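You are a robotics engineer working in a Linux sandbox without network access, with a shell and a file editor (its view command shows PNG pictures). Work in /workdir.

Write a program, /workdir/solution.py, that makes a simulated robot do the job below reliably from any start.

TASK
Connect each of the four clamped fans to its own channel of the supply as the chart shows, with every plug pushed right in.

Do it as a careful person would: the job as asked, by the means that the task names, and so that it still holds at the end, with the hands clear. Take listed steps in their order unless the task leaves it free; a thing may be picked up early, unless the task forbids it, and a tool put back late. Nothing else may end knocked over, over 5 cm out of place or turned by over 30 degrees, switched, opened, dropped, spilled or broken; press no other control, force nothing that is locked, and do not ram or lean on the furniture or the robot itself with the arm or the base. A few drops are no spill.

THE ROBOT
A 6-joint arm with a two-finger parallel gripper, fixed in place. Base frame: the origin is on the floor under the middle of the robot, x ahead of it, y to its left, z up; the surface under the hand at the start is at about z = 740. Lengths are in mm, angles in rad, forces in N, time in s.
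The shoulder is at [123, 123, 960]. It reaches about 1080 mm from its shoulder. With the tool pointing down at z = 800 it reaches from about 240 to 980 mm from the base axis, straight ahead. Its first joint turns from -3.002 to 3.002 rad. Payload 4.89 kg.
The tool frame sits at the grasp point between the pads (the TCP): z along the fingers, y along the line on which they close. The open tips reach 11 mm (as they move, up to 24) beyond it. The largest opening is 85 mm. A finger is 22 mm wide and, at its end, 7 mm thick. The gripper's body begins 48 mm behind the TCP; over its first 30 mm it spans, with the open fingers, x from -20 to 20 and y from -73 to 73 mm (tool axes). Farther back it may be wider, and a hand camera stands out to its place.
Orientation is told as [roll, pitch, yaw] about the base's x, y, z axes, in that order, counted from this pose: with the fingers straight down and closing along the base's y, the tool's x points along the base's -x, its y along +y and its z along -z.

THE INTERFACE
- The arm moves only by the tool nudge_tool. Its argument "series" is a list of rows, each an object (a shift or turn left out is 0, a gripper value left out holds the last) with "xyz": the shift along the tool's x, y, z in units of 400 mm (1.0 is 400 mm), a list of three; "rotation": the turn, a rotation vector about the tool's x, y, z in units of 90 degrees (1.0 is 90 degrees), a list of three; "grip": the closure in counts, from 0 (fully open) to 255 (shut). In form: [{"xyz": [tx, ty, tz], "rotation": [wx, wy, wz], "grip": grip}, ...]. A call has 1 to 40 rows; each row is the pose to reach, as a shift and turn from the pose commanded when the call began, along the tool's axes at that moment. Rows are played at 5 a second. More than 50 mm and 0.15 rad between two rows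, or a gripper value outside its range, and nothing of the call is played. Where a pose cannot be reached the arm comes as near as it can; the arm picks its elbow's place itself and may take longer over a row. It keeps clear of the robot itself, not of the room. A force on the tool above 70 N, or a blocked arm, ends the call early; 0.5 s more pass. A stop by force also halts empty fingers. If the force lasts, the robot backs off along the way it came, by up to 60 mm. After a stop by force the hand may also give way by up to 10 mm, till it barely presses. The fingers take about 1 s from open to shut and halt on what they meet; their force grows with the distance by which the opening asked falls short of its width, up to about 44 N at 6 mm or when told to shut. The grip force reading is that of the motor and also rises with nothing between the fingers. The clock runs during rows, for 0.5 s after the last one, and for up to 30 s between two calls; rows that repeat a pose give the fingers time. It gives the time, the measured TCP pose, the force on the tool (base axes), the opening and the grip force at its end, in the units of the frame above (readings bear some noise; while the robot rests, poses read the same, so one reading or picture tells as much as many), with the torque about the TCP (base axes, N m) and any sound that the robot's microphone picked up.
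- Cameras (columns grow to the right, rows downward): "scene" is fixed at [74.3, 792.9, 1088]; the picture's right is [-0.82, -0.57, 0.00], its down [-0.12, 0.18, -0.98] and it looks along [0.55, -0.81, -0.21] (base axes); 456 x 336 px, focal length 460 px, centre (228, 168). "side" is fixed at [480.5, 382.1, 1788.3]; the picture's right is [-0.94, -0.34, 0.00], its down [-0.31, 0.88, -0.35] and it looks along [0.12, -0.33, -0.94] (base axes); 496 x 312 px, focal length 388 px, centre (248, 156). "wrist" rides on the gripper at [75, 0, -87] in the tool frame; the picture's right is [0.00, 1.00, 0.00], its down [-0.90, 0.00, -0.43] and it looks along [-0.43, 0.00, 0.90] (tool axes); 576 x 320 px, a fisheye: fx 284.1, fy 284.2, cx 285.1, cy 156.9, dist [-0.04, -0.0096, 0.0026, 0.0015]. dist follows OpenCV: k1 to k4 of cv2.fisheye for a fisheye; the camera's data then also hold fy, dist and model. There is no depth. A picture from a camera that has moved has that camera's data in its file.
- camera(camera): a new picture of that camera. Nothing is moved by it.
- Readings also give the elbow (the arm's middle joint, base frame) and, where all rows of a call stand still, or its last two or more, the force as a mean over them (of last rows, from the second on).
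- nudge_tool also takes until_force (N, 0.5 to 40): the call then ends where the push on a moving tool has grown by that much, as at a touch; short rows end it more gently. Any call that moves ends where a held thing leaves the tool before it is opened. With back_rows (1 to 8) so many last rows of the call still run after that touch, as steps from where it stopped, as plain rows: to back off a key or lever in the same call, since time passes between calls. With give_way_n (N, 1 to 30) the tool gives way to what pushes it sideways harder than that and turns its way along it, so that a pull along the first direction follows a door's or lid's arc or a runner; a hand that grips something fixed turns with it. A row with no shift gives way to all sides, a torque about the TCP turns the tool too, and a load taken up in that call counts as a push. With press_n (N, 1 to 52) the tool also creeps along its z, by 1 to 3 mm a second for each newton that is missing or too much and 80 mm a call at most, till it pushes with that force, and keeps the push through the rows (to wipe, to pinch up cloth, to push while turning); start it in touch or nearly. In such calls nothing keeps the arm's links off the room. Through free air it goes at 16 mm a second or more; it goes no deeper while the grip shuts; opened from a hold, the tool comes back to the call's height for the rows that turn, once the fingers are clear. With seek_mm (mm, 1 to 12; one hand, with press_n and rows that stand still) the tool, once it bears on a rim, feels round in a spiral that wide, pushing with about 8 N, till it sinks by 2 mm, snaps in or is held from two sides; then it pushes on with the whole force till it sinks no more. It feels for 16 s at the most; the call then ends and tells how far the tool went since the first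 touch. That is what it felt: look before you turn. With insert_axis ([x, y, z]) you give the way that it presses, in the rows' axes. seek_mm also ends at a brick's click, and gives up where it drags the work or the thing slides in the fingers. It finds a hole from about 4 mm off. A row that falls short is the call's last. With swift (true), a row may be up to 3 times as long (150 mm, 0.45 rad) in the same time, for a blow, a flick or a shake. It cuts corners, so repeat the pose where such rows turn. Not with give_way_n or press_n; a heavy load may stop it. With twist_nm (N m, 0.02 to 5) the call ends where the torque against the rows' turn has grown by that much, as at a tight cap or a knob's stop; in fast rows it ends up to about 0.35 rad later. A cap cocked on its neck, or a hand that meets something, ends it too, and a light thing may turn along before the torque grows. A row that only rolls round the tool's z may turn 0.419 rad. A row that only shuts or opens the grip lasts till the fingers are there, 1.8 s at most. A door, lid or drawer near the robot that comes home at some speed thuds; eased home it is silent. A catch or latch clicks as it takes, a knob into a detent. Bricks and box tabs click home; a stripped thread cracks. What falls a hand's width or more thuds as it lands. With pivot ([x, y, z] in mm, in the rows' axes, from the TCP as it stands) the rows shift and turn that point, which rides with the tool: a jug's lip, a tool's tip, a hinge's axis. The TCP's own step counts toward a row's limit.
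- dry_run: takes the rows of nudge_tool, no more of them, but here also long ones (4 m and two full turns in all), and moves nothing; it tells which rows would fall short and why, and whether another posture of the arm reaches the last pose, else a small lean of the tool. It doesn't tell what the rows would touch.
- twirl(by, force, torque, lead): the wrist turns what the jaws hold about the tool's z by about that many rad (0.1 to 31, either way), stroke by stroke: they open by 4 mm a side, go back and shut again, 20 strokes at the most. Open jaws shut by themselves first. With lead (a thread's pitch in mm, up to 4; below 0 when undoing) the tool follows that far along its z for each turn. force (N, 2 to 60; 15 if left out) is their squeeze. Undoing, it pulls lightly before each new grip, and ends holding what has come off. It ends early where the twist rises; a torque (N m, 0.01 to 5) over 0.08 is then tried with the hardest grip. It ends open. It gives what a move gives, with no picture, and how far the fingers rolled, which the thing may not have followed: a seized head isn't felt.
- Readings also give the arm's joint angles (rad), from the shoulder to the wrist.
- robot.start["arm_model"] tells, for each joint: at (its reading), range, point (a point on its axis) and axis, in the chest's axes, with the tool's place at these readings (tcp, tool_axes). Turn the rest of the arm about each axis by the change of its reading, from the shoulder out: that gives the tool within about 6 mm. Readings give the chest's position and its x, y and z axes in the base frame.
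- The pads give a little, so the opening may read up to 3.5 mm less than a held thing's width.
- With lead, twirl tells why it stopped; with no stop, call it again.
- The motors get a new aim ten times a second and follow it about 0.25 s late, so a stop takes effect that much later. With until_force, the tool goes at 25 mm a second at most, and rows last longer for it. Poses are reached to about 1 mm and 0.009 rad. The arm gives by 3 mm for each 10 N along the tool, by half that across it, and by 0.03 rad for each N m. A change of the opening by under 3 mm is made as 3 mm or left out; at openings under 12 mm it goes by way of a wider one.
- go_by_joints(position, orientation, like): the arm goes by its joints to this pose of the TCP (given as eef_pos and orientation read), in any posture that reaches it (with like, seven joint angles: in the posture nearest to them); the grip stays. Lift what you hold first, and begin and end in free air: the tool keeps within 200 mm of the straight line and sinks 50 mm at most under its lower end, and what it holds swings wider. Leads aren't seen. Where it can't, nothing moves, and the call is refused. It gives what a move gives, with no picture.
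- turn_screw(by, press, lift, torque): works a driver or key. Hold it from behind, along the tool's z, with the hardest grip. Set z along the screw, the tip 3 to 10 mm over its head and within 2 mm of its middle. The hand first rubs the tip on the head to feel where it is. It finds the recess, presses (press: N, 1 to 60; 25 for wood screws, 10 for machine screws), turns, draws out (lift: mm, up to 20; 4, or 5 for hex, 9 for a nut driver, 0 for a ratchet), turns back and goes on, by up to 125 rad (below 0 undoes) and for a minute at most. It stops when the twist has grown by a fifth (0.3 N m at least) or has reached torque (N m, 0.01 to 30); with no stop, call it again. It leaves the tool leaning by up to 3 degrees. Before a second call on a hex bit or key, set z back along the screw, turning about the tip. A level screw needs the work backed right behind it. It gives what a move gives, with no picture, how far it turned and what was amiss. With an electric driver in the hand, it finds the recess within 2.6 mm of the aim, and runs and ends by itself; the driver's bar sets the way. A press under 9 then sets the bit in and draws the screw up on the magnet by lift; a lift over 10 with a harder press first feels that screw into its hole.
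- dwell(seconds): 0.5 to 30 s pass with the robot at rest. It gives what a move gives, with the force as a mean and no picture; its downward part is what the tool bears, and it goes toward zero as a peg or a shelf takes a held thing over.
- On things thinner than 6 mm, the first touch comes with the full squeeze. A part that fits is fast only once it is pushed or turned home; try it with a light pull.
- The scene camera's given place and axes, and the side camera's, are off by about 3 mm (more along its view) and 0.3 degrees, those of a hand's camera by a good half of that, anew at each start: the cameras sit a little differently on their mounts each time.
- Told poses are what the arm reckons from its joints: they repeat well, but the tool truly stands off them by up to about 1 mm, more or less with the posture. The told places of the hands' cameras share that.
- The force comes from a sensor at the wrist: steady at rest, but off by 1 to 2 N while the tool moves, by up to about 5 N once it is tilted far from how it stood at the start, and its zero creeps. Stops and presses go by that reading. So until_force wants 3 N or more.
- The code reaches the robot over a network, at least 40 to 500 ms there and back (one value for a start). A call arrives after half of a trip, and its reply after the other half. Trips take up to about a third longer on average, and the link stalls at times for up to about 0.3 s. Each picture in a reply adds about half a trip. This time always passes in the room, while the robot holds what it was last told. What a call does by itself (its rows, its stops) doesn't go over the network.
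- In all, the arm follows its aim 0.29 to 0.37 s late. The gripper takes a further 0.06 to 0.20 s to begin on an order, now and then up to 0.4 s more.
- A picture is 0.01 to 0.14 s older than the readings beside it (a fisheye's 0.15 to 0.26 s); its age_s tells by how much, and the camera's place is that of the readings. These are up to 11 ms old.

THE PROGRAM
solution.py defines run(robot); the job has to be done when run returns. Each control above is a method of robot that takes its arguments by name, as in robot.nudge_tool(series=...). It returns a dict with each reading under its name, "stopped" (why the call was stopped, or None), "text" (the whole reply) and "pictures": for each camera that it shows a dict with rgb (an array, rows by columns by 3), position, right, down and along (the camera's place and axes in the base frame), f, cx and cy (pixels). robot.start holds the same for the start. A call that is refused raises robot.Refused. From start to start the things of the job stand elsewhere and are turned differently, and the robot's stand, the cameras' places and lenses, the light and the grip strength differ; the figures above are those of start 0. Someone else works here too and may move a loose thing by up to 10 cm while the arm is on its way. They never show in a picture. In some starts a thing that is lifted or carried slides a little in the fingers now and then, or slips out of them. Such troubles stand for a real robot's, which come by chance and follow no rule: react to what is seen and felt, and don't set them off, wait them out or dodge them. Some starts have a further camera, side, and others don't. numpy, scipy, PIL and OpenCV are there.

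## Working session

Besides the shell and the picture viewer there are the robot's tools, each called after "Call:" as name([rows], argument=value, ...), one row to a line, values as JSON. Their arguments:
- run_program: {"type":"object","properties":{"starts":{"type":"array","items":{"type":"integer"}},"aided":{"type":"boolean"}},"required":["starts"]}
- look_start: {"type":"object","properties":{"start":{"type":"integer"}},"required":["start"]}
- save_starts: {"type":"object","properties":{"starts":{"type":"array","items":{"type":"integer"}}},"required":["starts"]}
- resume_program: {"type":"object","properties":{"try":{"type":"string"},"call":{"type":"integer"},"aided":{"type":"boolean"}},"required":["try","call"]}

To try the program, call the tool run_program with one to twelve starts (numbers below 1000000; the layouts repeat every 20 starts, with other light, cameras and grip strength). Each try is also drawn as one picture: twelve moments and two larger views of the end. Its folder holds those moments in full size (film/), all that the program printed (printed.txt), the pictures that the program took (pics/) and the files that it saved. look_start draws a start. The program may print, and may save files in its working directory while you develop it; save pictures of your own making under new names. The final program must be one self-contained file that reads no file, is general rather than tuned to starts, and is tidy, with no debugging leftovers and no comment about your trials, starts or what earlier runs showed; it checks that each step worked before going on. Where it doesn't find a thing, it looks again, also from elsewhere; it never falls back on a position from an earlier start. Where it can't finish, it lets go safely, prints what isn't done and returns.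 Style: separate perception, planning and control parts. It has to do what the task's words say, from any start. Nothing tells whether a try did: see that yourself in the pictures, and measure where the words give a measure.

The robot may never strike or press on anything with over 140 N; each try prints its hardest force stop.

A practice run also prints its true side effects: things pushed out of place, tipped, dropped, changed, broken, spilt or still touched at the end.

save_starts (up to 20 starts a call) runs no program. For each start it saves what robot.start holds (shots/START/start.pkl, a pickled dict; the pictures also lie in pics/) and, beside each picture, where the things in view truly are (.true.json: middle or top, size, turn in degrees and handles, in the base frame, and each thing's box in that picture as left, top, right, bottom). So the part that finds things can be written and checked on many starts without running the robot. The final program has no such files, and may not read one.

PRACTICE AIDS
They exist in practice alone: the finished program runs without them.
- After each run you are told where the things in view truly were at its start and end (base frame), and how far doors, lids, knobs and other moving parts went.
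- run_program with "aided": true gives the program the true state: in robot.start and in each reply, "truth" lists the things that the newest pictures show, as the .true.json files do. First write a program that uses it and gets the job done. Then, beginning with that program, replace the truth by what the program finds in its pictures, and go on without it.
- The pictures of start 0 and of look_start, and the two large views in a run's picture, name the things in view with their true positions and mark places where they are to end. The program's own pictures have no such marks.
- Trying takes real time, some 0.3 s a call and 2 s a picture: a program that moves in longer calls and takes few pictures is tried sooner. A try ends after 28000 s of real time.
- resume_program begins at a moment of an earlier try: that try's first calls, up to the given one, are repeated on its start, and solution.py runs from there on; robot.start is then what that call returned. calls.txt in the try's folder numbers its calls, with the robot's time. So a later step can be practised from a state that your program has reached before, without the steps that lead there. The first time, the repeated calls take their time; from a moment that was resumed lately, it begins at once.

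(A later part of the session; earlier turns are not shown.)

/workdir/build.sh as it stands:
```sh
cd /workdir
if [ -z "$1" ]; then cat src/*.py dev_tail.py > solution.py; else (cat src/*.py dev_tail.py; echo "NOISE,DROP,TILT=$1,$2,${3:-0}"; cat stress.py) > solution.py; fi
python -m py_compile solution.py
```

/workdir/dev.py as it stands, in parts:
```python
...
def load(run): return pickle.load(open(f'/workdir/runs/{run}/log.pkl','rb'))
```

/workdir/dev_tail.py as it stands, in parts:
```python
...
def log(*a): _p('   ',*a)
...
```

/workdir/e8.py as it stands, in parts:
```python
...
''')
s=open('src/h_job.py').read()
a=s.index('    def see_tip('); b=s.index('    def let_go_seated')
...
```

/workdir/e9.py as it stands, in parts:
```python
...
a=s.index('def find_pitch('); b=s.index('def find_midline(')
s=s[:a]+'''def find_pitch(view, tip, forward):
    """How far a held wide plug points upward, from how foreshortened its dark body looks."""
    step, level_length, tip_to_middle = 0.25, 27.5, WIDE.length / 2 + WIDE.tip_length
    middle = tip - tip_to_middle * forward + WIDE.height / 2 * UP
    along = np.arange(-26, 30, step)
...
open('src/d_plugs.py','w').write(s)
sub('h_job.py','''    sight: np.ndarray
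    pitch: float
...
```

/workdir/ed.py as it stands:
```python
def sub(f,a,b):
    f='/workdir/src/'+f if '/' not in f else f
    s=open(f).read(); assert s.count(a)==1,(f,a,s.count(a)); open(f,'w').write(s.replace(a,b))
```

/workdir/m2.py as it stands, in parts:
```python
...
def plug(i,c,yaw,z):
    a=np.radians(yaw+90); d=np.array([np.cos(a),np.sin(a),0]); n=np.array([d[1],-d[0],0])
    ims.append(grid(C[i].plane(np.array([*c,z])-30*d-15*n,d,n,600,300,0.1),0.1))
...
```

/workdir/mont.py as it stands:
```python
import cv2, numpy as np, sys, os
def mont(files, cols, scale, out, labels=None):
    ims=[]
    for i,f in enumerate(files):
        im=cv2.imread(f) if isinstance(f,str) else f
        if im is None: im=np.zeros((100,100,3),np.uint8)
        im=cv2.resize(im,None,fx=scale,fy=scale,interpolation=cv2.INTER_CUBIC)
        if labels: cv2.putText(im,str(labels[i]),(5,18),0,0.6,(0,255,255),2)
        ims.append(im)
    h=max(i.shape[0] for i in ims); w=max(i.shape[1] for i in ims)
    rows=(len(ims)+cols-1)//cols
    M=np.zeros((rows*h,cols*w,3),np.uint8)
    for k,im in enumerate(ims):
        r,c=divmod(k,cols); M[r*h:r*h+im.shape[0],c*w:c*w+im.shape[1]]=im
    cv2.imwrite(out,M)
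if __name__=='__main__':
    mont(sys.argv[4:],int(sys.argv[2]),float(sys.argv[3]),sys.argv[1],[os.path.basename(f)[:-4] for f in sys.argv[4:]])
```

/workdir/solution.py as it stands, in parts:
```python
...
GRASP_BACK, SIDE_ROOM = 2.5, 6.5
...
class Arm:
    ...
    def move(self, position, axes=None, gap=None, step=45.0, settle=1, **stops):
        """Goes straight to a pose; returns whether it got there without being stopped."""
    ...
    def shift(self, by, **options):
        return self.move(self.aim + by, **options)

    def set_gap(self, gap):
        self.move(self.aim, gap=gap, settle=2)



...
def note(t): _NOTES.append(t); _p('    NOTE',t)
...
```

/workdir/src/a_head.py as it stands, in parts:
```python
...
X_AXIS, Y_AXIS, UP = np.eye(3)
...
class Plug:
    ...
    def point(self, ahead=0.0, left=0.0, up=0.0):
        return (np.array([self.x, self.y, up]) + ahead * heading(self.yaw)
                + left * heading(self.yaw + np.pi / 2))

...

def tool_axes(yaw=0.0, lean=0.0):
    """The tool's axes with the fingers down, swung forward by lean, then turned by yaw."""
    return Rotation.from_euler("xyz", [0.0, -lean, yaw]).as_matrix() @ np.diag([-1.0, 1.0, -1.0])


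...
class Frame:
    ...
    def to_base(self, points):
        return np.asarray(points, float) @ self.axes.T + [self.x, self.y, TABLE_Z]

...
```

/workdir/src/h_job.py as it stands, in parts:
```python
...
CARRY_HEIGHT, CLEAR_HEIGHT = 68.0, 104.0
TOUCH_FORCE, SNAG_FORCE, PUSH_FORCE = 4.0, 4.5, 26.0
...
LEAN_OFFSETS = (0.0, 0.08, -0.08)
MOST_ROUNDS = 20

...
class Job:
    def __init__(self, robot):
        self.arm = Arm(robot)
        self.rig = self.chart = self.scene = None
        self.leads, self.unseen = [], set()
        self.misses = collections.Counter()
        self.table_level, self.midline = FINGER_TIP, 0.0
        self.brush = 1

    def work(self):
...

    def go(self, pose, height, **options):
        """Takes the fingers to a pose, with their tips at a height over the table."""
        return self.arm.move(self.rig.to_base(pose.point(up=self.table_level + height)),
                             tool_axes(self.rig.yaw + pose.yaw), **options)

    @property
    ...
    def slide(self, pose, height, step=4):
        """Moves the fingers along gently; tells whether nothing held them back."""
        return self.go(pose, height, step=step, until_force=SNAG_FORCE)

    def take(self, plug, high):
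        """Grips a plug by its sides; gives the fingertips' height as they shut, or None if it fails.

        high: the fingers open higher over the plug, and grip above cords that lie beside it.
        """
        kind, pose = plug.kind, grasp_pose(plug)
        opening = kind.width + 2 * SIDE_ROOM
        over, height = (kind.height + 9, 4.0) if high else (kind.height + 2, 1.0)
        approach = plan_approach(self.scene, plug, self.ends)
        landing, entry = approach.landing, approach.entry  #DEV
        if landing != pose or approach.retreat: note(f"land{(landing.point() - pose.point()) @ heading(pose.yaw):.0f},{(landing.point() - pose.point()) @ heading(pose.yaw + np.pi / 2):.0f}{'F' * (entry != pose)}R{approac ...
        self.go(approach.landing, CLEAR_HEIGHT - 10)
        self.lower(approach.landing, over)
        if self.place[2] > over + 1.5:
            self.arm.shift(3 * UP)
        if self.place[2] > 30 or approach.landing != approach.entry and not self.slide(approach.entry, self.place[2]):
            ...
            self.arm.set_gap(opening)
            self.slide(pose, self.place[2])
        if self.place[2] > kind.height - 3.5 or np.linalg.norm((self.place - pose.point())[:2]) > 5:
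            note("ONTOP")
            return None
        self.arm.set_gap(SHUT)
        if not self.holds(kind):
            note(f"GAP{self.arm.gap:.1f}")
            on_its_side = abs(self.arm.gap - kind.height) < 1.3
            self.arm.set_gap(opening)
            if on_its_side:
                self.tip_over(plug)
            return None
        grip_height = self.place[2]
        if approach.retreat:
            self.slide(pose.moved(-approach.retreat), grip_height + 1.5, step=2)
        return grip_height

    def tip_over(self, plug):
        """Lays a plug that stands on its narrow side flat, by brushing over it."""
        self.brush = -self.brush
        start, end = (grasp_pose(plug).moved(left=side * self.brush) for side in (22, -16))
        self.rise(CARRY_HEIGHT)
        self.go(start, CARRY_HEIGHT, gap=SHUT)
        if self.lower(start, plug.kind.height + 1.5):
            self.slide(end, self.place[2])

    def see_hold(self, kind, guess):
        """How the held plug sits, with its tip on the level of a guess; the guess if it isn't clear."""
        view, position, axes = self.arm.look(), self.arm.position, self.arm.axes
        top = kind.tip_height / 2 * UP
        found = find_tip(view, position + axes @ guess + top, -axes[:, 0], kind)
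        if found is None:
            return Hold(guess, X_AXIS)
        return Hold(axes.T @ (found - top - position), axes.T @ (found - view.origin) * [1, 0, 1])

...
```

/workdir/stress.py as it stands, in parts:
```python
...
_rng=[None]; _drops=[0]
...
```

Call:
run_program(starts=[160], aided=true)

```text
start 160: the program ran to its end; ended at 860 s after 388 calls; force stops 0; side effects: none; picture: runs/028_start160/film.png
truly, at the start (base frame, mm): charging lead middle [562.0, 312.0, 742.0]; wide plug middle [686.0, 295.0, 745.0], turned -78.0 degrees; small plug middle [669.0, 377.0, 744.0], turned -78.0 degrees; charging lead middle [571.0, 137.0, 742.0]; wide plug middle [683.0, 82.0, 745.0], turned -96.0 degrees; small plug middle [692.0, 166.0, 744.0], turned -96.0 degrees; charging lead middle [551.0, -41.0, 742.0]; wide plug middle [650.0, 36.0, 745.0], turned -72.0 degrees; small plug middle [676.0, -44.0, 744.0], turned -72.0 degrees; charging lead middle [471.0, -151.0, 742.0]; wide plug middle [584.0, -97.0, 745.0], turned -84.0 degrees; small plug middle [592.0, -180.0, 744.0], turned -84.0 degrees
truly, at the end (base frame, mm): charging lead middle [627.0, 196.0, 767.0]; wide plug middle [725.0, 68.0, 786.0], turned -90.0 degrees; small plug middle [725.0, 305.0, 794.0], turned -90.0 degrees; charging lead middle [613.0, 189.0, 762.0]; wide plug middle [725.0, 140.0, 786.0], turned -90.0 degrees; small plug middle [725.0, 220.0, 794.0], turned -90.0 degrees; charging lead middle [623.0, -10.0, 764.0]; wide plug middle [725.0, 104.0, 786.0], turned -90.0 degrees; small plug middle [725.0, -120.0, 794.0], turned -90.0 degrees; charging lead middle [619.0, -107.0, 765.0]; wide plug middle [725.0, -4.0, 786.0], turned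 -90.0 degrees; small plug middle [725.0, -205.0, 794.0], turned -90.0 degrees; channel chart middle [1021.0, 50.0, 873.0], turned -90.0 degrees
All four fans are connected as the chart shows.
real 566 cpu 58
s170 ok7.3 w90 ok9.4 w54 DROP0.4 LOST s-170 ok6.6 s-255 ok7.4 w54 DROP0.9 LOST s255 ok7.0 w54 ok8.2 w-54 ok8.8 w18 land-12,-8R0:0.08 DROP0.4 LOST w18 ok9.0
```

Call:
run_program(starts=[161], aided=true)

```text
start 161: the program ran to its end; ended at 697 s after 388 calls; force stops 0; side effects: none; picture: runs/029_start161/film.png
truly, at the start (base frame, mm): charging lead middle [526.0, 260.0, 742.0]; wide plug middle [624.0, 183.0, 745.0], turned -109.0 degrees; small plug middle [650.0, 262.0, 744.0], turned -109.0 degrees; charging lead middle [474.0, 94.0, 742.0]; wide plug middle [561.0, 5.0, 745.0], turned -116.0 degrees; small plug middle [598.0, 80.0, 744.0], turned -116.0 degrees; charging lead middle [503.0, -151.0, 742.0]; wide plug middle [601.0, -73.0, 745.0], turned -71.0 degrees; small plug middle [628.0, -153.0, 744.0], turned -71.0 degrees; charging lead middle [446.0, -290.0, 742.0]; wide plug middle [551.0, -222.0, 745.0], turned -77.0 degrees; small plug middle [569.0, -304.0, 744.0], turned -77.0 degrees
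truly, at the end (base frame, mm): charging lead middle [574.0, 91.0, 769.0]; wide plug middle [675.0, -32.0, 786.0], turned -90.0 degrees; small plug middle [675.0, 205.0, 794.0], turned -90.0 degrees; charging lead middle [562.0, 88.0, 764.0]; wide plug middle [675.0, 40.0, 786.0], turned -90.0 degrees; small plug middle [675.0, 120.0, 794.0], turned -90.0 degrees; charging lead middle [573.0, -110.0, 764.0]; wide plug middle [675.0, 4.0, 786.0], turned -90.0 degrees; small plug middle [675.0, -220.0, 794.0], turned -90.0 degrees; charging lead middle [569.0, -207.0, 765.0]; wide plug middle [675.0, -104.0, 786.0], turned -90.0 degrees; small plug middle [675.0, -305.0, 794.0], turned -90.0 degrees; channel chart middle [971.0, -50.0, 873.0], turned -90.0 degrees
All four fans are connected as the chart shows.
real 496 cpu 57
s170 DROP0.1 LOST s-170 DROPpre4 LOST s255 ok6.6 s-255 ok6.9 w90 DROP0.0 LOST s-170 ok5.4 s170 ok6.6 w90 ok8.0 w54 ok8.8 w-54 ok8.4 w18 ok8.4
```

Call:
run_program(starts=[163], aided=true)

```text
start 163: the program ran to its end; ended at 844 s after 474 calls; force stops 0; side effects: none; picture: runs/030_start163/film.png
truly, at the start (base frame, mm): charging lead middle [594.0, 244.0, 744.0]; wide plug middle [717.0, 227.0, 746.0], turned -78.0 degrees; small plug middle [701.0, 310.0, 744.0], turned -78.0 degrees; charging lead middle [611.0, 180.0, 742.0]; wide plug middle [703.0, 95.0, 745.0], turned -112.0 degrees; small plug middle [735.0, 172.0, 744.0], turned -110.0 degrees; charging lead middle [622.0, -69.0, 742.0]; wide plug middle [718.0, 11.0, 745.0], turned -70.0 degrees; small plug middle [746.0, -69.0, 744.0], turned -70.0 degrees; charging lead middle [620.0, -242.0, 742.0]; wide plug middle [701.0, -146.0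, 745.0], turned -60.0 degrees; small plug middle [743.0, -219.0, 744.0], turned -60.0 degrees
truly, at the end (base frame, mm): charging lead middle [711.0, 185.0, 766.0]; wide plug middle [825.0, 140.0, 786.0], turned -90.0 degrees; small plug middle [825.0, 220.0, 794.0], turned -90.0 degrees; charging lead middle [669.0, 203.0, 756.0]; wide plug middle [681.0, 93.0, 750.0], turned -63.0 degrees; small plug middle [825.0, 305.0, 794.0], turned -90.0 degrees; charging lead middle [723.0, -13.0, 764.0]; wide plug middle [825.0, 104.0, 786.0], turned -90.0 degrees; small plug middle [825.0, -120.0, 794.0], turned -90.0 degrees; charging lead middle [719.0, -106.0, 765.0]; wide plug middle [825.0, -4.0, 786.0], turned -90.0 degrees; small plug middle [825.0, -205.0, 794.0], turned -90.0 degrees; channel chart middle [1123.0, 57.0, 873.0], turned -90.0 degrees
Not done: too many attempts. Not connected: fan 1 from the left.
real 642 cpu 81
s-170 ok6.7 s-255 ok6.7 s255 land0,-16R0:0.08 ok5.8 w90 ok7.3 w18 DROPpre15 LOST w18 ONTOP s170 DROP-0.3 LOST s170 ok9.2 w-54 land-0,-8R0:0.04 DROP0.2 LOST w18 ONTOP w18 HAUL w54 ok8.0 w-54 land-0,24R0:0.12 ok8.5 w18 land-0,16R24:0.28 BLOCKED w18 land-12,16R32:0.30 GAP20.0 w18 land-12,16R34:0.30 BLOCKED w18 HAUL w18 GAP20.0 w18 GAP20.4 w18 GAP20.0
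```

Call:
run_program(starts=[167], aided=true)

```text
start 167: the program ran to its end; ended at 703 s after 366 calls; force stops 0; side effects: none; picture: runs/031_start167/film.png
truly, at the start (base frame, mm): charging lead middle [596.0, 280.0, 742.0]; wide plug middle [663.0, 174.0, 745.0], turned -128.0 degrees; small plug middle [715.0, 241.0, 744.0], turned -128.0 degrees; charging lead middle [671.0, 136.0, 744.0]; wide plug middle [781.0, 82.0, 745.0], turned -95.0 degrees; small plug middle [789.0, 166.0, 744.0], turned -95.0 degrees; charging lead middle [660.0, 15.0, 742.0]; wide plug middle [782.0, -12.0, 745.0], turned -122.0 degrees; small plug middle [737.0, -83.0, 744.0], turned -122.0 degrees; charging lead middle [614.0, -189.0, 742.0]; wide plug middle [731.0, -145.0, 745.0], turned -89.0 degrees; small plug middle [732.0, -229.0, 744.0], turned -89.0 degrees
truly, at the end (base frame, mm): charging lead middle [723.0, 136.0, 770.0]; wide plug middle [825.0, 18.0, 786.0], turned -90.0 degrees; small plug middle [825.0, 255.0, 794.0], turned -90.0 degrees; charging lead middle [715.0, 127.0, 764.0]; wide plug middle [825.0, 90.0, 786.0], turned -90.0 degrees; small plug middle [825.0, 170.0, 794.0], turned -90.0 degrees; charging lead middle [723.0, -61.0, 764.0]; wide plug middle [825.0, 54.0, 786.0], turned -90.0 degrees; small plug middle [825.0, -170.0, 794.0], turned -90.0 degrees; charging lead middle [719.0, -155.0, 765.0]; wide plug middle [825.0, -54.0, 786.0], turned -90.0 degrees; small plug middle [825.0, -255.0, 794.0], turned -90.0 degrees; channel chart middle [1121.0, 0.0, 873.0], turned -90.0 degrees
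All four fans are connected as the chart shows.
real 536 cpu 52
w90 ok7.8 s170 ok6.8 w54 DROP0.7 LOST w-54 ok8.4 s-170 ok7.7 s-255 ok7.8 s255 DROP0.5 LOST w54 ok8.2 w18 land-12,8R31:0.31 ok9.0 s255 ok7.0
```

```bash
cd /workdir && cat > hov.py <<'EOF'
import pickle,sys,cv2,re
from mont import *
run=sys.argv[1]; key=sys.argv[2]
L=pickle.load(open(run+'/log.pkl','rb')); T=open(run+'/trace.txt').read()
ims=[];names=[]
for m in re.finditer(r'pic (\d+) (hover|pinch)\n((?:(?!survey).*\n)*)',T):
    notes=re.findall(r'NOTE (.*)',m.group(3))
    if key in notes or key=='all':
        i=int(m.group(1)); ims.append(L[i]['pic']['rgb'][0:240,130:450,::-1].copy()); names.append(f"{i} "+' '.join(notes))
mont(ims,4,1.45,'v/a.png',names)
EOF
python hov.py runs/030_start163 w18
```

```text
(no output)
```

View /workdir/v/a.png

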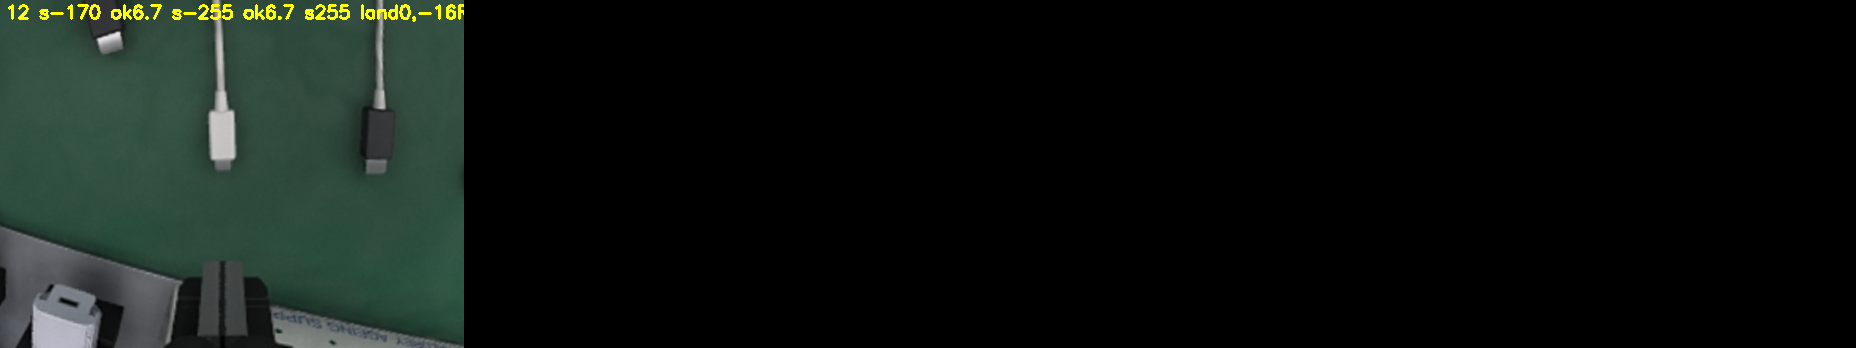

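```bash
cd /workdir && sed -i 's/(?!survey).\*/(?!.*survey).*/' hov.py && python hov.py runs/030_start163 w18
```

```text
(no output)
```

View /workdir/v/a.png

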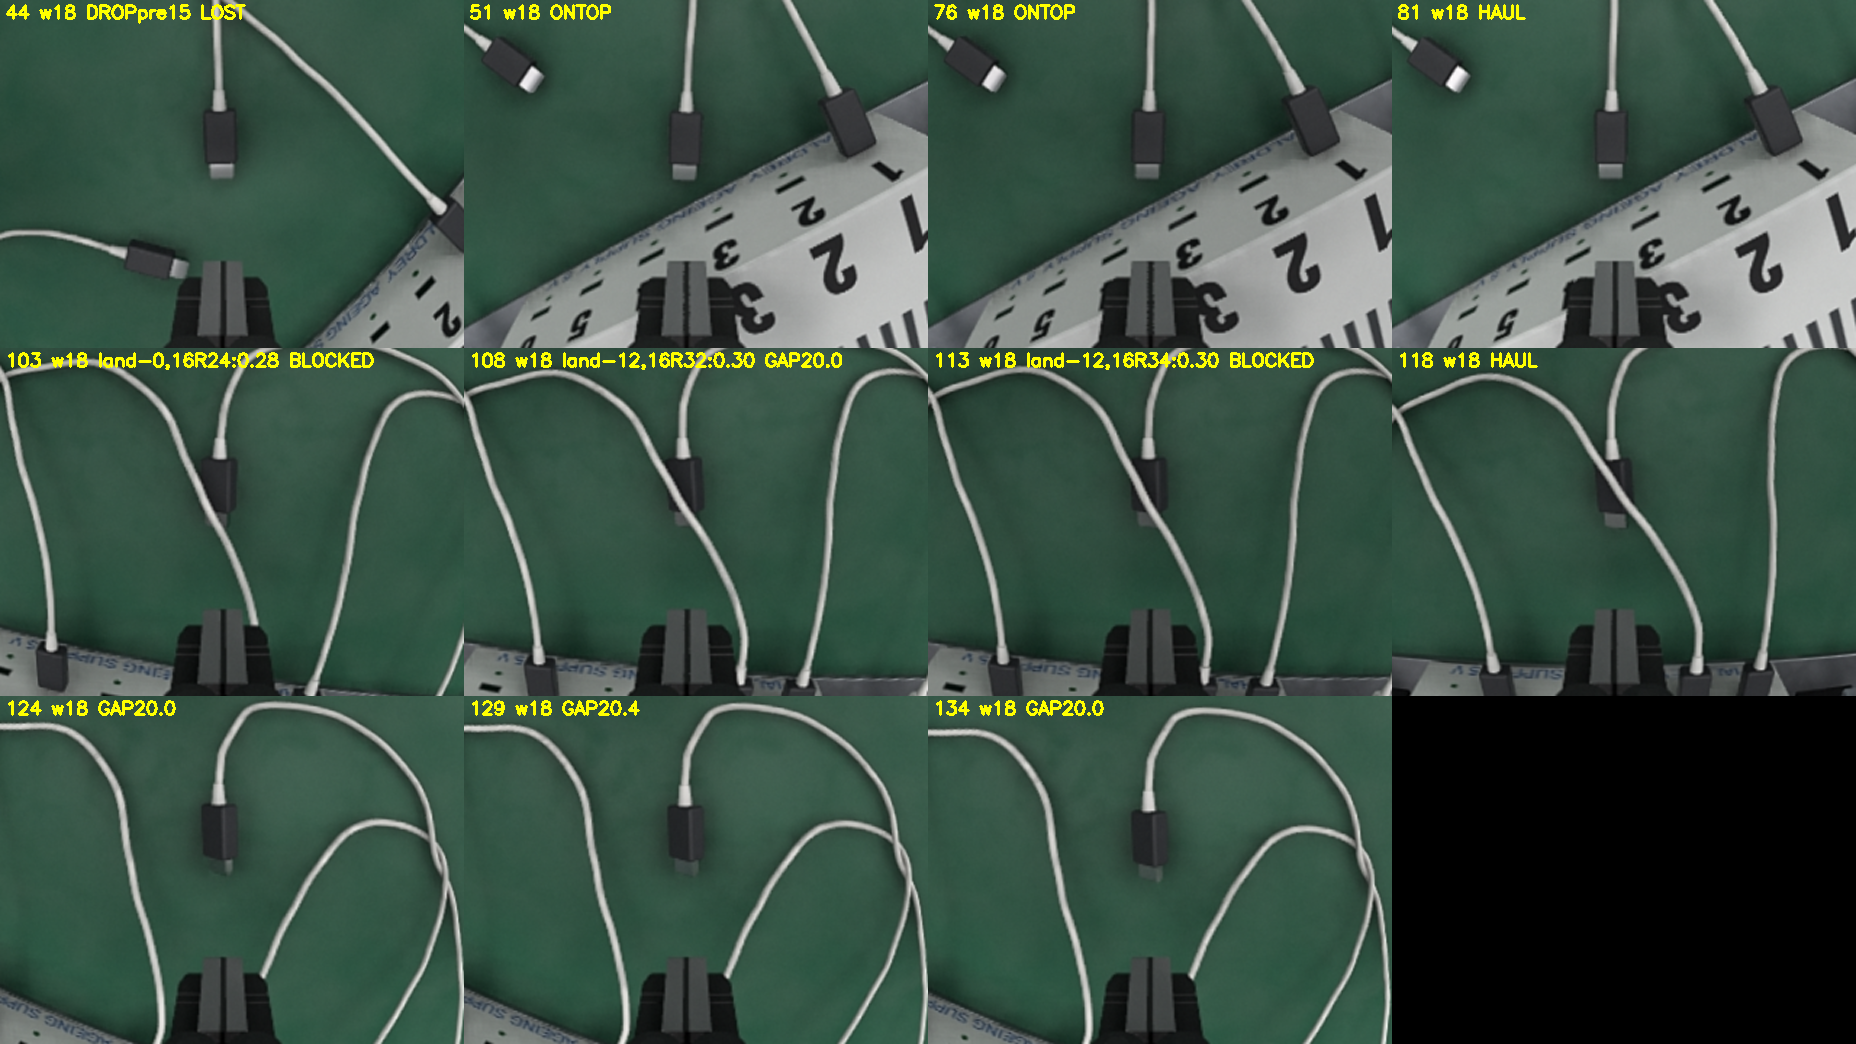

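```bash
cd /workdir && awk '/pic 51 hover/{f=1} f{print} /ONTOP/{if(f) exit}' runs/030_start163/trace.txt | cut -c1-170; awk '/pic 81 hover/{f=1} f{print} /survey/{if(f) exit}' runs/030_start163/trace.txt | cut -c1-170;  awk '/pic 103 hover/{f=1} f{print} /BLOCKED/{if(f) exit}' runs/030_start163/trace.txt | cut -c1-170; grep -h "take Plug" runs/0[12]*/trace.txt runs/03*/trace.txt | awk '{print $NF}' | sort | uniq -c
```

```text
[163] pic 51 hover
    take Plug(kind=wide, x=-32.5, y=19.5, yaw=-0.5585053606381853, score=1.3637914657592773) to channel 3 turn 0.45 bump 0.0
    NOTE w18
[164] t=298.2 [805.4, 73.1, 858.1] [0.002, 0.0, -0.107] F[0.6, 0.0, 0.0] gap 0.0  
[165] t=301.9 [804.4, 72.8, 791.8] [0.002, 0.0, -0.107] F[0.4, 0.0, 0.2] gap 0.0  
[166] t=303.9 [805.4, 73.0, 783.5] [0.002, 0.0, -0.107] F[0.4, 0.5, 0.1] gap 0.0  
[167] t=305.8 [805.3, 73.0, 783.5] [0.002, 0.0, -0.107] F[0.5, 0.4, 0.2] gap 28.9  
[168] t=307.2 [805.3, 73.0, 775.4] [0.002, 0.0, -0.107] F[0.1, 0.3, -0.1] gap 28.9  
[169] t=308.6 [805.8, 72.7, 774.1] [0.0, 0.0, -0.107] F[0.1, -0.2, 1.5] gap 29.2  stopped in row 4: the force on the tool changed by as much as was aske
    stopped at [-33.81  20.78  10.3 ]
[170] t=309.7 [804.7, 72.6, 775.1] [0.002, 0.0, -0.107] F[0.0, -0.1, -0.1] gap 28.9  
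    NOTE ONTOP
[271] pic 81 hover
    take Plug(kind=wide, x=-32.5, y=19.0, yaw=-0.5585053606381853, score=1.3689217567443848) to channel 3 turn 0.45 bump 0.0
    NOTE w18
    NOTE HAUL
    pinch [0.47, 0.16, 0.22, 1.15, 1.18, 1.21, 1.24, 1.37, 1.4, 1.4, 0.86, 0.82, 1.47]
[272] t=487.2 [763.9, 97.8, 857.6] [0.0, 0.0, -0.555] F[0.8, 0.5, -0.2] gap 18.1  
[273] t=491.8 [764.9, 97.8, 771.9] [0.0, 0.0, -0.555] F[0.4, 0.2, 0.4] gap 18.1  
[274] t=493.5 [763.9, 97.7, 764.6] [0.0, 0.0, -0.555] F[0.5, -0.1, -0.4] gap 18.1  
[275] t=495.2 [763.9, 97.7, 764.6] [0.0, 0.0, -0.564] F[0.4, -0.5, -0.2] gap 3.0  
[276] pic 82 pinch
    pinched 3.0
[277] t=499.1 [719.6, 97.7, 771.5] [0.0, 0.0, -0.564] F[1.0, -0.2, -0.3] gap 3.0  
[278] t=502.4 [719.4, 97.8, 832.0] [0.0, 0.0, -0.564] F[0.1, 0.3, -0.7] gap 3.0  
[279] t=505.7 [667.3, 69.8, 831.8] [0.003, 0.0, -0.007] F[0.4, 0.1, -0.3] gap 3.0  
[280] t=509.1 [666.6, 69.8, 773.9] [0.003, 0.0, 0.002] F[0.1, 0.0, 0.5] gap 3.0  
[281] t=511.0 [667.1, 69.9, 765.5] [0.003, 0.0, 0.002] F[0.3, -0.1, 0.0] gap 3.0  
[282] t=512.7 [667.2, 70.0, 765.7] [0.003, 0.0, 0.002] F[0.2, -0.2, -0.3] gap 17.8  
[283] t=514.7 [666.7, 70.0, 867.5] [0.003, 0.0, 0.002] F[0.3, 0.1, -0.2] gap 17.8  
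[284] t=517.0 [794.9, -117.4, 1040.5] [0.003, 0.246, 0.003] F[-0.3, 1.1, -0.2] gap 85.1  
[285] pic 83 survey
[349] pic 103 hover
    take Plug(kind=wide, x=-121.5, y=19.0, yaw=0.13962634015954656, score=1.0501534938812256) to channel 3 turn -0.0 bump 0.0
    NOTE w18
    NOTE land-0,16R24:0.28
[350] t=631.6 [713.4, 86.4, 857.4] [0.0, 0.002, 0.139] F[0.4, -0.3, 0.1] gap 0.0  
[351] t=635.5 [713.8, 86.1, 785.1] [0.0, 0.002, 0.139] F[0.0, 0.0, 0.1] gap 0.0  
[352] t=637.4 [714.1, 87.2, 776.4] [0.0, 0.002, 0.139] F[0.2, 0.0, -0.3] gap 0.0  
[353] t=639.1 [714.7, 77.4, 777.6] [0.0, 0.002, 0.141] F[-0.3, 0.7, 0.8] gap 0.0  stopped in row 5: the force on the tool changed by as much as was aske
    NOTE BLOCKED
    346 0.0
      5 0.01
      1 0.02
      2 0.03
      1 0.05
      1 0.06
      1 0.1
      1 0.23
      1 0.29
      1 0.55
      4 1.0
```

```bash
cd /workdir && python - <<'EOF'
from ed import sub
sub('a_head.py','''def tool_axes(yaw=0.0, lean=0.0):
    """The tool's axes with the fingers down, swung forward by lean, then turned by yaw."""
    return Rotation.from_euler("xyz", [0.0, -lean, yaw])''','''def tool_axes(yaw=0.0, lean=0.0, roll=0.0):
    """The tool's axes with the fingers down, swung left by roll and forward by lean, then turned."""
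    return Rotation.from_euler("xyz", [roll, -lean, yaw])''')
sub('h_job.py','''    def go(self, pose, height, **options):
        """Takes the fingers to a pose, with their tips at a height over the table."""
        return self.arm.move(self.rig.to_base(pose.point(up=self.table_level + height)),
                             tool_axes(self.rig.yaw + pose.yaw), **options)
''','''    def go(self, pose, height, roll=0.0, **options):
        """Takes the fingers to a pose, with their tips at a height over the table."""
        axes = tool_axes(self.rig.yaw + pose.yaw, roll=roll)
        tips = self.rig.to_base(pose.point(up=height))
        return self.arm.move(tips - self.table_level * axes[:, 2], axes, **options)
''')
sub('h_job.py','        self.brush = 1\n','        self.rolls = itertools.cycle((0.75, 0.75, -0.75, -0.75))\n')
sub('h_job.py','''        opening = kind.width + 2 * SIDE_ROOM
        over,''','''        opening = kind.width + 2 * SIDE_ROOM + 16 * abs(pose.yaw - plug.yaw)
        over,''')
sub('h_job.py','''            on_its_side = abs(self.arm.gap - kind.height) < 1.3
            self.arm.set_gap(opening)
            if on_its_side:
                self.tip_over(plug)
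            return None
''','''            on_its_side = abs(self.arm.gap - kind.height) < 1.3
            on_an_edge = high and abs(self.arm.gap - np.hypot(kind.width, kind.height)) < 1.5
            if on_its_side or on_an_edge:
                self.turn_over(pose, opening)
            else:
                self.arm.set_gap(opening)
            return None
''')
s=open('src/h_job.py').read()
a=s.index('    def tip_over('); b=s.index('    def see_hold')
s=s[:a]+'''    def turn_over(self, pose, opening):
        """Rolls a plug that didn't lie flat and lets it go just above the table."""
        note("TURN")
        if self.slide(pose, 17):
            self.go(pose, 17, next(self.rolls), step=3, until_force=SNAG_FORCE)
        self.arm.set_gap(opening)
        self.arm.shift(30 * UP, step=10)
        self.go(pose, CARRY_HEIGHT)

'''+s[b:]
open('src/h_job.py','w').write(s)
sub('h_job.py','MOST_ROUNDS = 20','MOST_ROUNDS = 28')
EOF
cat >> stress.py <<'EOF'
if ROLL:
    _take2=Job.take
    def take(self,plug,high):
        h=_take2(self,plug,high)
        if h is None or _drops[0]>=3 or plug.x>-85 or _rng[0].random()>ROLL: return h
        _drops[0]+=1; r=_rng[0].choice([-1.15,1.15]); note(f'ROLL{r}')
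        x,y,_=self.place; p=replace(plug,x=x,y=y)
        self.go(p,35); self.go(p,28,r,step=3,until_force=6); self.arm.set_gap(26); self.arm.shift(40*UP); self.go(p,90)
        return None
    Job.take=take
EOF
sed -i 's/NOISE,DROP,TILT=$1,$2,${3:-0}/NOISE,DROP,TILT,ROLL=$1,$2,${3:-0},${4:-0}/' build.sh; sh build.sh 0 0 0 0.5; tail -c 300 solution.py
```

```text
dom()>ROLL: return h
        _drops[0]+=1; r=_rng[0].choice([-1.15,1.15]); note(f'ROLL{r}')
        x,y,_=self.place; p=replace(plug,x=x,y=y)
        self.go(p,35); self.go(p,28,r,step=3,until_force=6); self.arm.set_gap(26); self.arm.shift(40*UP); self.go(p,90)
        return None
    Job.take=take
```

Call:
run_program(starts=[164], aided=true)

```text
start 164: the program ran to its end; ended at 626 s after 337 calls; force stops 0; side effects: none; picture: runs/032_start164/film.png
truly, at the start (base frame, mm): charging lead middle [456.0, 167.0, 742.0]; wide plug middle [555.0, 91.0, 745.0], turned -107.0 degrees; small plug middle [580.0, 171.0, 744.0], turned -107.0 degrees; charging lead middle [564.0, 9.0, 743.0]; wide plug middle [658.0, -73.0, 745.0], turned -107.0 degrees; small plug middle [689.0, 5.0, 744.0], turned -110.0 degrees; charging lead middle [543.0, -75.0, 742.0]; wide plug middle [661.0, -33.0, 745.0], turned -90.0 degrees; small plug middle [660.0, -117.0, 744.0], turned -90.0 degrees; charging lead middle [562.0, -227.0, 742.0]; wide plug middle [687.0, -231.0, 745.0], turned -112.0 degrees; small plug middle [656.0, -309.0, 744.0], turned -112.0 degrees
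truly, at the end (base frame, mm): charging lead middle [625.0, 139.0, 764.0]; wide plug middle [725.0, 18.0, 786.0], turned -90.0 degrees; small plug middle [725.0, 255.0, 794.0], turned -90.0 degrees; charging lead middle [612.0, 138.0, 767.0]; wide plug middle [725.0, 90.0, 787.0], turned -90.0 degrees; small plug middle [725.0, 170.0, 794.0], turned -90.0 degrees; charging lead middle [623.0, -57.0, 765.0]; wide plug middle [725.0, 54.0, 786.0], turned -90.0 degrees; small plug middle [725.0, -170.0, 794.0], turned -90.0 degrees; charging lead middle [619.0, -154.0, 765.0]; wide plug middle [725.0, -54.0, 786.0], turned -90.0 degrees; small plug middle [725.0, -255.0, 794.0], turned -90.0 degrees; channel chart middle [1021.0, 0.0, 873.0], turned -90.0 degrees
All four fans are connected as the chart shows.
real 581 cpu 46
s255 ok7.1 s170 ok6.8 w18 ok8.3 w54 land-0,16R0:0.10 ONTOP w90 land-0,-24R37:0.32 ok7.7 w54 ok8.0 w-54 ok8.7 s-170 ok6.8 s-255 ok6.6
```

Call:
run_program(starts=[166], aided=true)

```text
start 166: the program ran to its end; ended at 701 s after 318 calls; force stops 0; side effects: none; picture: runs/033_start166/film.png
truly, at the start (base frame, mm): charging lead middle [447.0, 109.0, 743.0]; wide plug middle [572.0, 111.0, 746.0], turned -69.0 degrees; small plug middle [541.0, 190.0, 744.0], turned -69.0 degrees; charging lead middle [520.0, 65.0, 742.0]; wide plug middle [604.0, -27.0, 745.0], turned -118.0 degrees; small plug middle [643.0, 47.0, 744.0], turned -118.0 degrees; charging lead middle [513.0, -119.0, 742.0]; wide plug middle [629.0, -74.0, 745.0], turned -88.0 degrees; small plug middle [631.0, -158.0, 744.0], turned -88.0 degrees; charging lead middle [511.0, -305.0, 742.0]; wide plug middle [584.0, -205.0, 745.0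], turned -56.0 degrees; small plug middle [631.0, -274.0, 744.0], turned -56.0 degrees
truly, at the end (base frame, mm): charging lead middle [574.0, 88.0, 766.0]; wide plug middle [675.0, -32.0, 786.0], turned -90.0 degrees; small plug middle [675.0, 205.0, 794.0], turned -90.0 degrees; charging lead middle [568.0, 79.0, 757.0]; wide plug middle [675.0, 40.0, 785.0], turned -90.0 degrees; small plug middle [675.0, 120.0, 794.0], turned -90.0 degrees; charging lead middle [573.0, -107.0, 763.0]; wide plug middle [675.0, 4.0, 786.0], turned -90.0 degrees; small plug middle [675.0, -220.0, 794.0], turned -90.0 degrees; charging lead middle [569.0, -207.0, 765.0]; wide plug middle [675.0, -104.0, 786.0], turned -90.0 degrees; small plug middle [675.0, -305.0, 794.0], turned -90.0 degrees; channel chart middle [971.0, -50.0, 873.0], turned -90.0 degrees
All four fans are connected as the chart shows.
real 548 cpu 43
s170 ok7.0 s255 ok7.2 s-255 ok7.4 w90 ok9.1 w54 ok8.9 w-54 ok9.2 s-170 ok6.9 w18 land40,8FR0:0.19 ok9.4
```

Call:
run_program(starts=[168], aided=true)

```text
start 168: the program ran to its end; ended at 730 s after 383 calls; force stops 0; side effects: none; picture: runs/034_start168/film.png
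truly, at the start (base frame, mm): charging lead middle [535.0, 227.0, 742.0]; wide plug middle [619.0, 135.0, 745.0], turned -118.0 degrees; small plug middle [658.0, 209.0, 744.0], turned -118.0 degrees; charging lead middle [579.0, 7.0, 742.0]; wide plug middle [705.0, 2.0, 745.0], turned -78.0 degrees; small plug middle [678.0, 81.0, 744.0], turned -70.0 degrees; charging lead middle [545.0, -57.0, 744.0]; wide plug middle [670.0, -65.0, 745.0], turned -114.0 degrees; small plug middle [637.0, -141.0, 744.0], turned -115.0 degrees; charging lead middle [580.0, -273.0, 742.0]; wide plug middle [705.0, -279.0, 745.0], turned -113.0 degrees; small plug middle [672.0, -357.0, 744.0], turned -113.0 degrees
truly, at the end (base frame, mm): charging lead middle [674.0, 86.0, 768.0]; wide plug middle [775.0, -32.0, 786.0], turned -90.0 degrees; small plug middle [775.0, 205.0, 794.0], turned -90.0 degrees; charging lead middle [663.0, 90.0, 763.0]; wide plug middle [775.0, 40.0, 786.0], turned -90.0 degrees; small plug middle [775.0, 120.0, 794.0], turned -90.0 degrees; charging lead middle [672.0, -110.0, 766.0]; wide plug middle [775.0, 4.0, 786.0], turned -90.0 degrees; small plug middle [775.0, -220.0, 794.0], turned -90.0 degrees; charging lead middle [669.0, -204.0, 765.0]; wide plug middle [775.0, -104.0, 786.0], turned -90.0 degrees; small plug middle [775.0, -305.0, 794.0], turned -90.0 degrees; channel chart middle [1071.0, -50.0, 873.0], turned -90.0 degrees
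All four fans are connected as the chart shows.
real 550 cpu 57
w90 ok8.0 s-170 ok7.3 w54 ROLL1.15 w18 ok9.1 s170 ok7.2 s255 ROLL1.15 w-54 ok9.2 s-255 ROLL1.15 s255 ok6.2 s-255 ok7.2 w54 ok9.0
```

Call:
run_program(starts=[170], aided=true)

```text
start 170: the program ran to its end; ended at 837 s after 409 calls; force stops 1, the hardest at 70 N; side effects: none; picture: runs/035_start170/film.png
truly, at the start (base frame, mm): charging lead middle [629.0, 237.0, 742.0]; wide plug middle [742.0, 182.0, 745.0], turned -96.0 degrees; small plug middle [750.0, 266.0, 744.0], turned -96.0 degrees; charging lead middle [591.0, 84.0, 744.0]; wide plug middle [715.0, 62.0, 746.0], turned -80.0 degrees; small plug middle [699.0, 145.0, 744.0], turned -79.0 degrees; charging lead middle [617.0, 35.0, 742.0]; wide plug middle [734.0, -4.0, 745.0], turned -125.0 degrees; small plug middle [684.0, -71.0, 744.0], turned -125.0 degrees; charging lead middle [569.0, -159.0, 742.0]; wide plug middle [692.0, -139.0, 745.0], turned -100.0 degrees; small plug middle [677.0, -221.0, 744.0], turned -100.0 degrees
truly, at the end (base frame, mm): charging lead middle [674.0, 135.0, 768.0]; wide plug middle [775.0, 18.0, 786.0], turned -90.0 degrees; small plug middle [775.0, 255.0, 794.0], turned -90.0 degrees; charging lead middle [662.0, 130.0, 764.0]; wide plug middle [775.0, 90.0, 786.0], turned -90.0 degrees; small plug middle [775.0, 170.0, 794.0], turned -90.0 degrees; charging lead middle [675.0, -51.0, 764.0]; wide plug middle [775.0, 54.0, 786.0], turned -90.0 degrees; small plug middle [775.0, -170.0, 794.0], turned -90.0 degrees; charging lead middle [669.0, -159.0, 765.0]; wide plug middle [775.0, -54.0, 786.0], turned -90.0 degrees; small plug middle [775.0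, -255.0, 794.0], turned -90.0 degrees; channel chart middle [1071.0, 0.0, 873.0], turned -90.0 degrees
All four fans are connected as the chart shows.
real 675 cpu 56
w90 ok8.2 s255 ok6.7 s-170 ROLL1.15 s-255 ok6.2 w54 ok9.1 w18 ok8.9 w-54 ok8.4 s170 ok6.9 s-170 land-12,24R32:0.33 ROLL-1.15 s-170 land-12,0R5:0.26 ROLL1.15 s-170 HAUL s-170 ok6.4
```

```bash
cd /workdir && grep -n "stopped\|stop" runs/035_start170/trace.txt | grep -v "changed by as much" | cut -c1-200; grep -n -B7 -A4 "70 N\|too high\|force above" runs/035_start170/trace.txt | cut -c1-170 | head -40;  grep -B10 ONTOP runs/032_start164/trace.txt | cut -c1-170; python hov.py runs/032_start164 all
```

```text
321:[250] t=525.5 [672.0, -29.4, 780.1] [-1.124, -0.007, -0.58] F[-0.6, -3.0, 5.3] gap 12.8  stopped in row 12: the force on the tool passed its limit at 70 N (the
375:    stopped at [-161.59  -39.42    0.5 ]
314-[244] t=509.5 [688.1, -66.8, 781.1] [0.002, 0.0, -0.593] F[-0.5, 0.6, 0.6] gap 0.0  
315-[245] t=511.5 [688.1, -66.7, 781.1] [0.002, 0.0, -0.593] F[-0.7, 0.7, 0.4] gap 25.9  
316-[246] t=514.0 [688.2, -66.7, 768.8] [0.002, 0.0, -0.593] F[-0.9, 0.3, 1.1] gap 25.9  
317-[247] t=516.1 [688.2, -66.7, 768.9] [0.002, 0.0, -0.593] F[-0.9, 0.0, 1.7] gap 13.1  
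318-[248] t=520.7 [661.3, -48.1, 770.3] [0.002, 0.0, -0.593] F[-0.3, -0.4, 0.6] gap 12.8  
319-    NOTE ROLL-1.15
320-[249] t=522.0 [661.4, -48.3, 799.2] [0.002, 0.0, -0.593] F[-0.5, -0.1, 0.7] gap 12.8  
321:[250] t=525.5 [672.0, -29.4, 780.1] [-1.124, -0.007, -0.58] F[-0.6, -3.0, 5.3] gap 12.8  stopped in row 12: the force on the tool passed its limit at 70 N (the
322-[251] t=528.0 [673.8, -29.8, 778.0] [-1.117, -0.002, -0.574] F[0.5, -3.3, 4.0] gap 25.9  
323-[252] t=529.3 [673.7, -29.8, 817.4] [-1.117, -0.002, -0.574] F[0.2, -3.3, 3.5] gap 25.9  
324-[253] t=532.2 [662.6, -47.6, 853.1] [0.005, 0.003, -0.586] F[-0.2, 0.3, 0.5] gap 25.9  
325-[254] t=533.6 [662.7, -47.6, 867.6] [0.004, 0.003, -0.588] F[-0.7, 0.3, 0.5] gap 25.9  
    NOTE w54
    NOTE land-0,16R0:0.10
[111] t=209.8 [659.1, -17.1, 857.1] [-0.003, -0.012, 0.0] F[0.1, -0.4, -0.1] gap 0.0  
[112] t=213.8 [659.4, -17.2, 783.9] [-0.003, -0.012, 0.0] F[-0.1, -0.2, 0.6] gap 0.0  
[113] t=215.6 [657.9, -16.4, 777.2] [-0.003, -0.012, 0.0] F[-0.3, -0.3, 0.7] gap 0.0  
[114] t=217.6 [657.9, -32.9, 777.1] [-0.003, -0.012, 0.0] F[-0.4, 0.4, 0.6] gap 0.0  
[115] t=219.5 [657.9, -32.8, 777.0] [-0.003, -0.012, 0.0] F[-0.7, 0.2, 0.6] gap 28.9  
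[116] t=221.1 [658.3, -32.9, 774.0] [-0.005, -0.012, 0.0] F[0.3, -0.2, 0.7] gap 28.9  stopped in row 5: the force on the tool changed by as much as was aske
    stopped at [-81.06 -33.    10.6 ]
[117] t=222.3 [658.3, -32.9, 774.9] [-0.004, -0.012, 0.0] F[-0.3, 0.1, 0.6] gap 28.9  
    NOTE ONTOP
```

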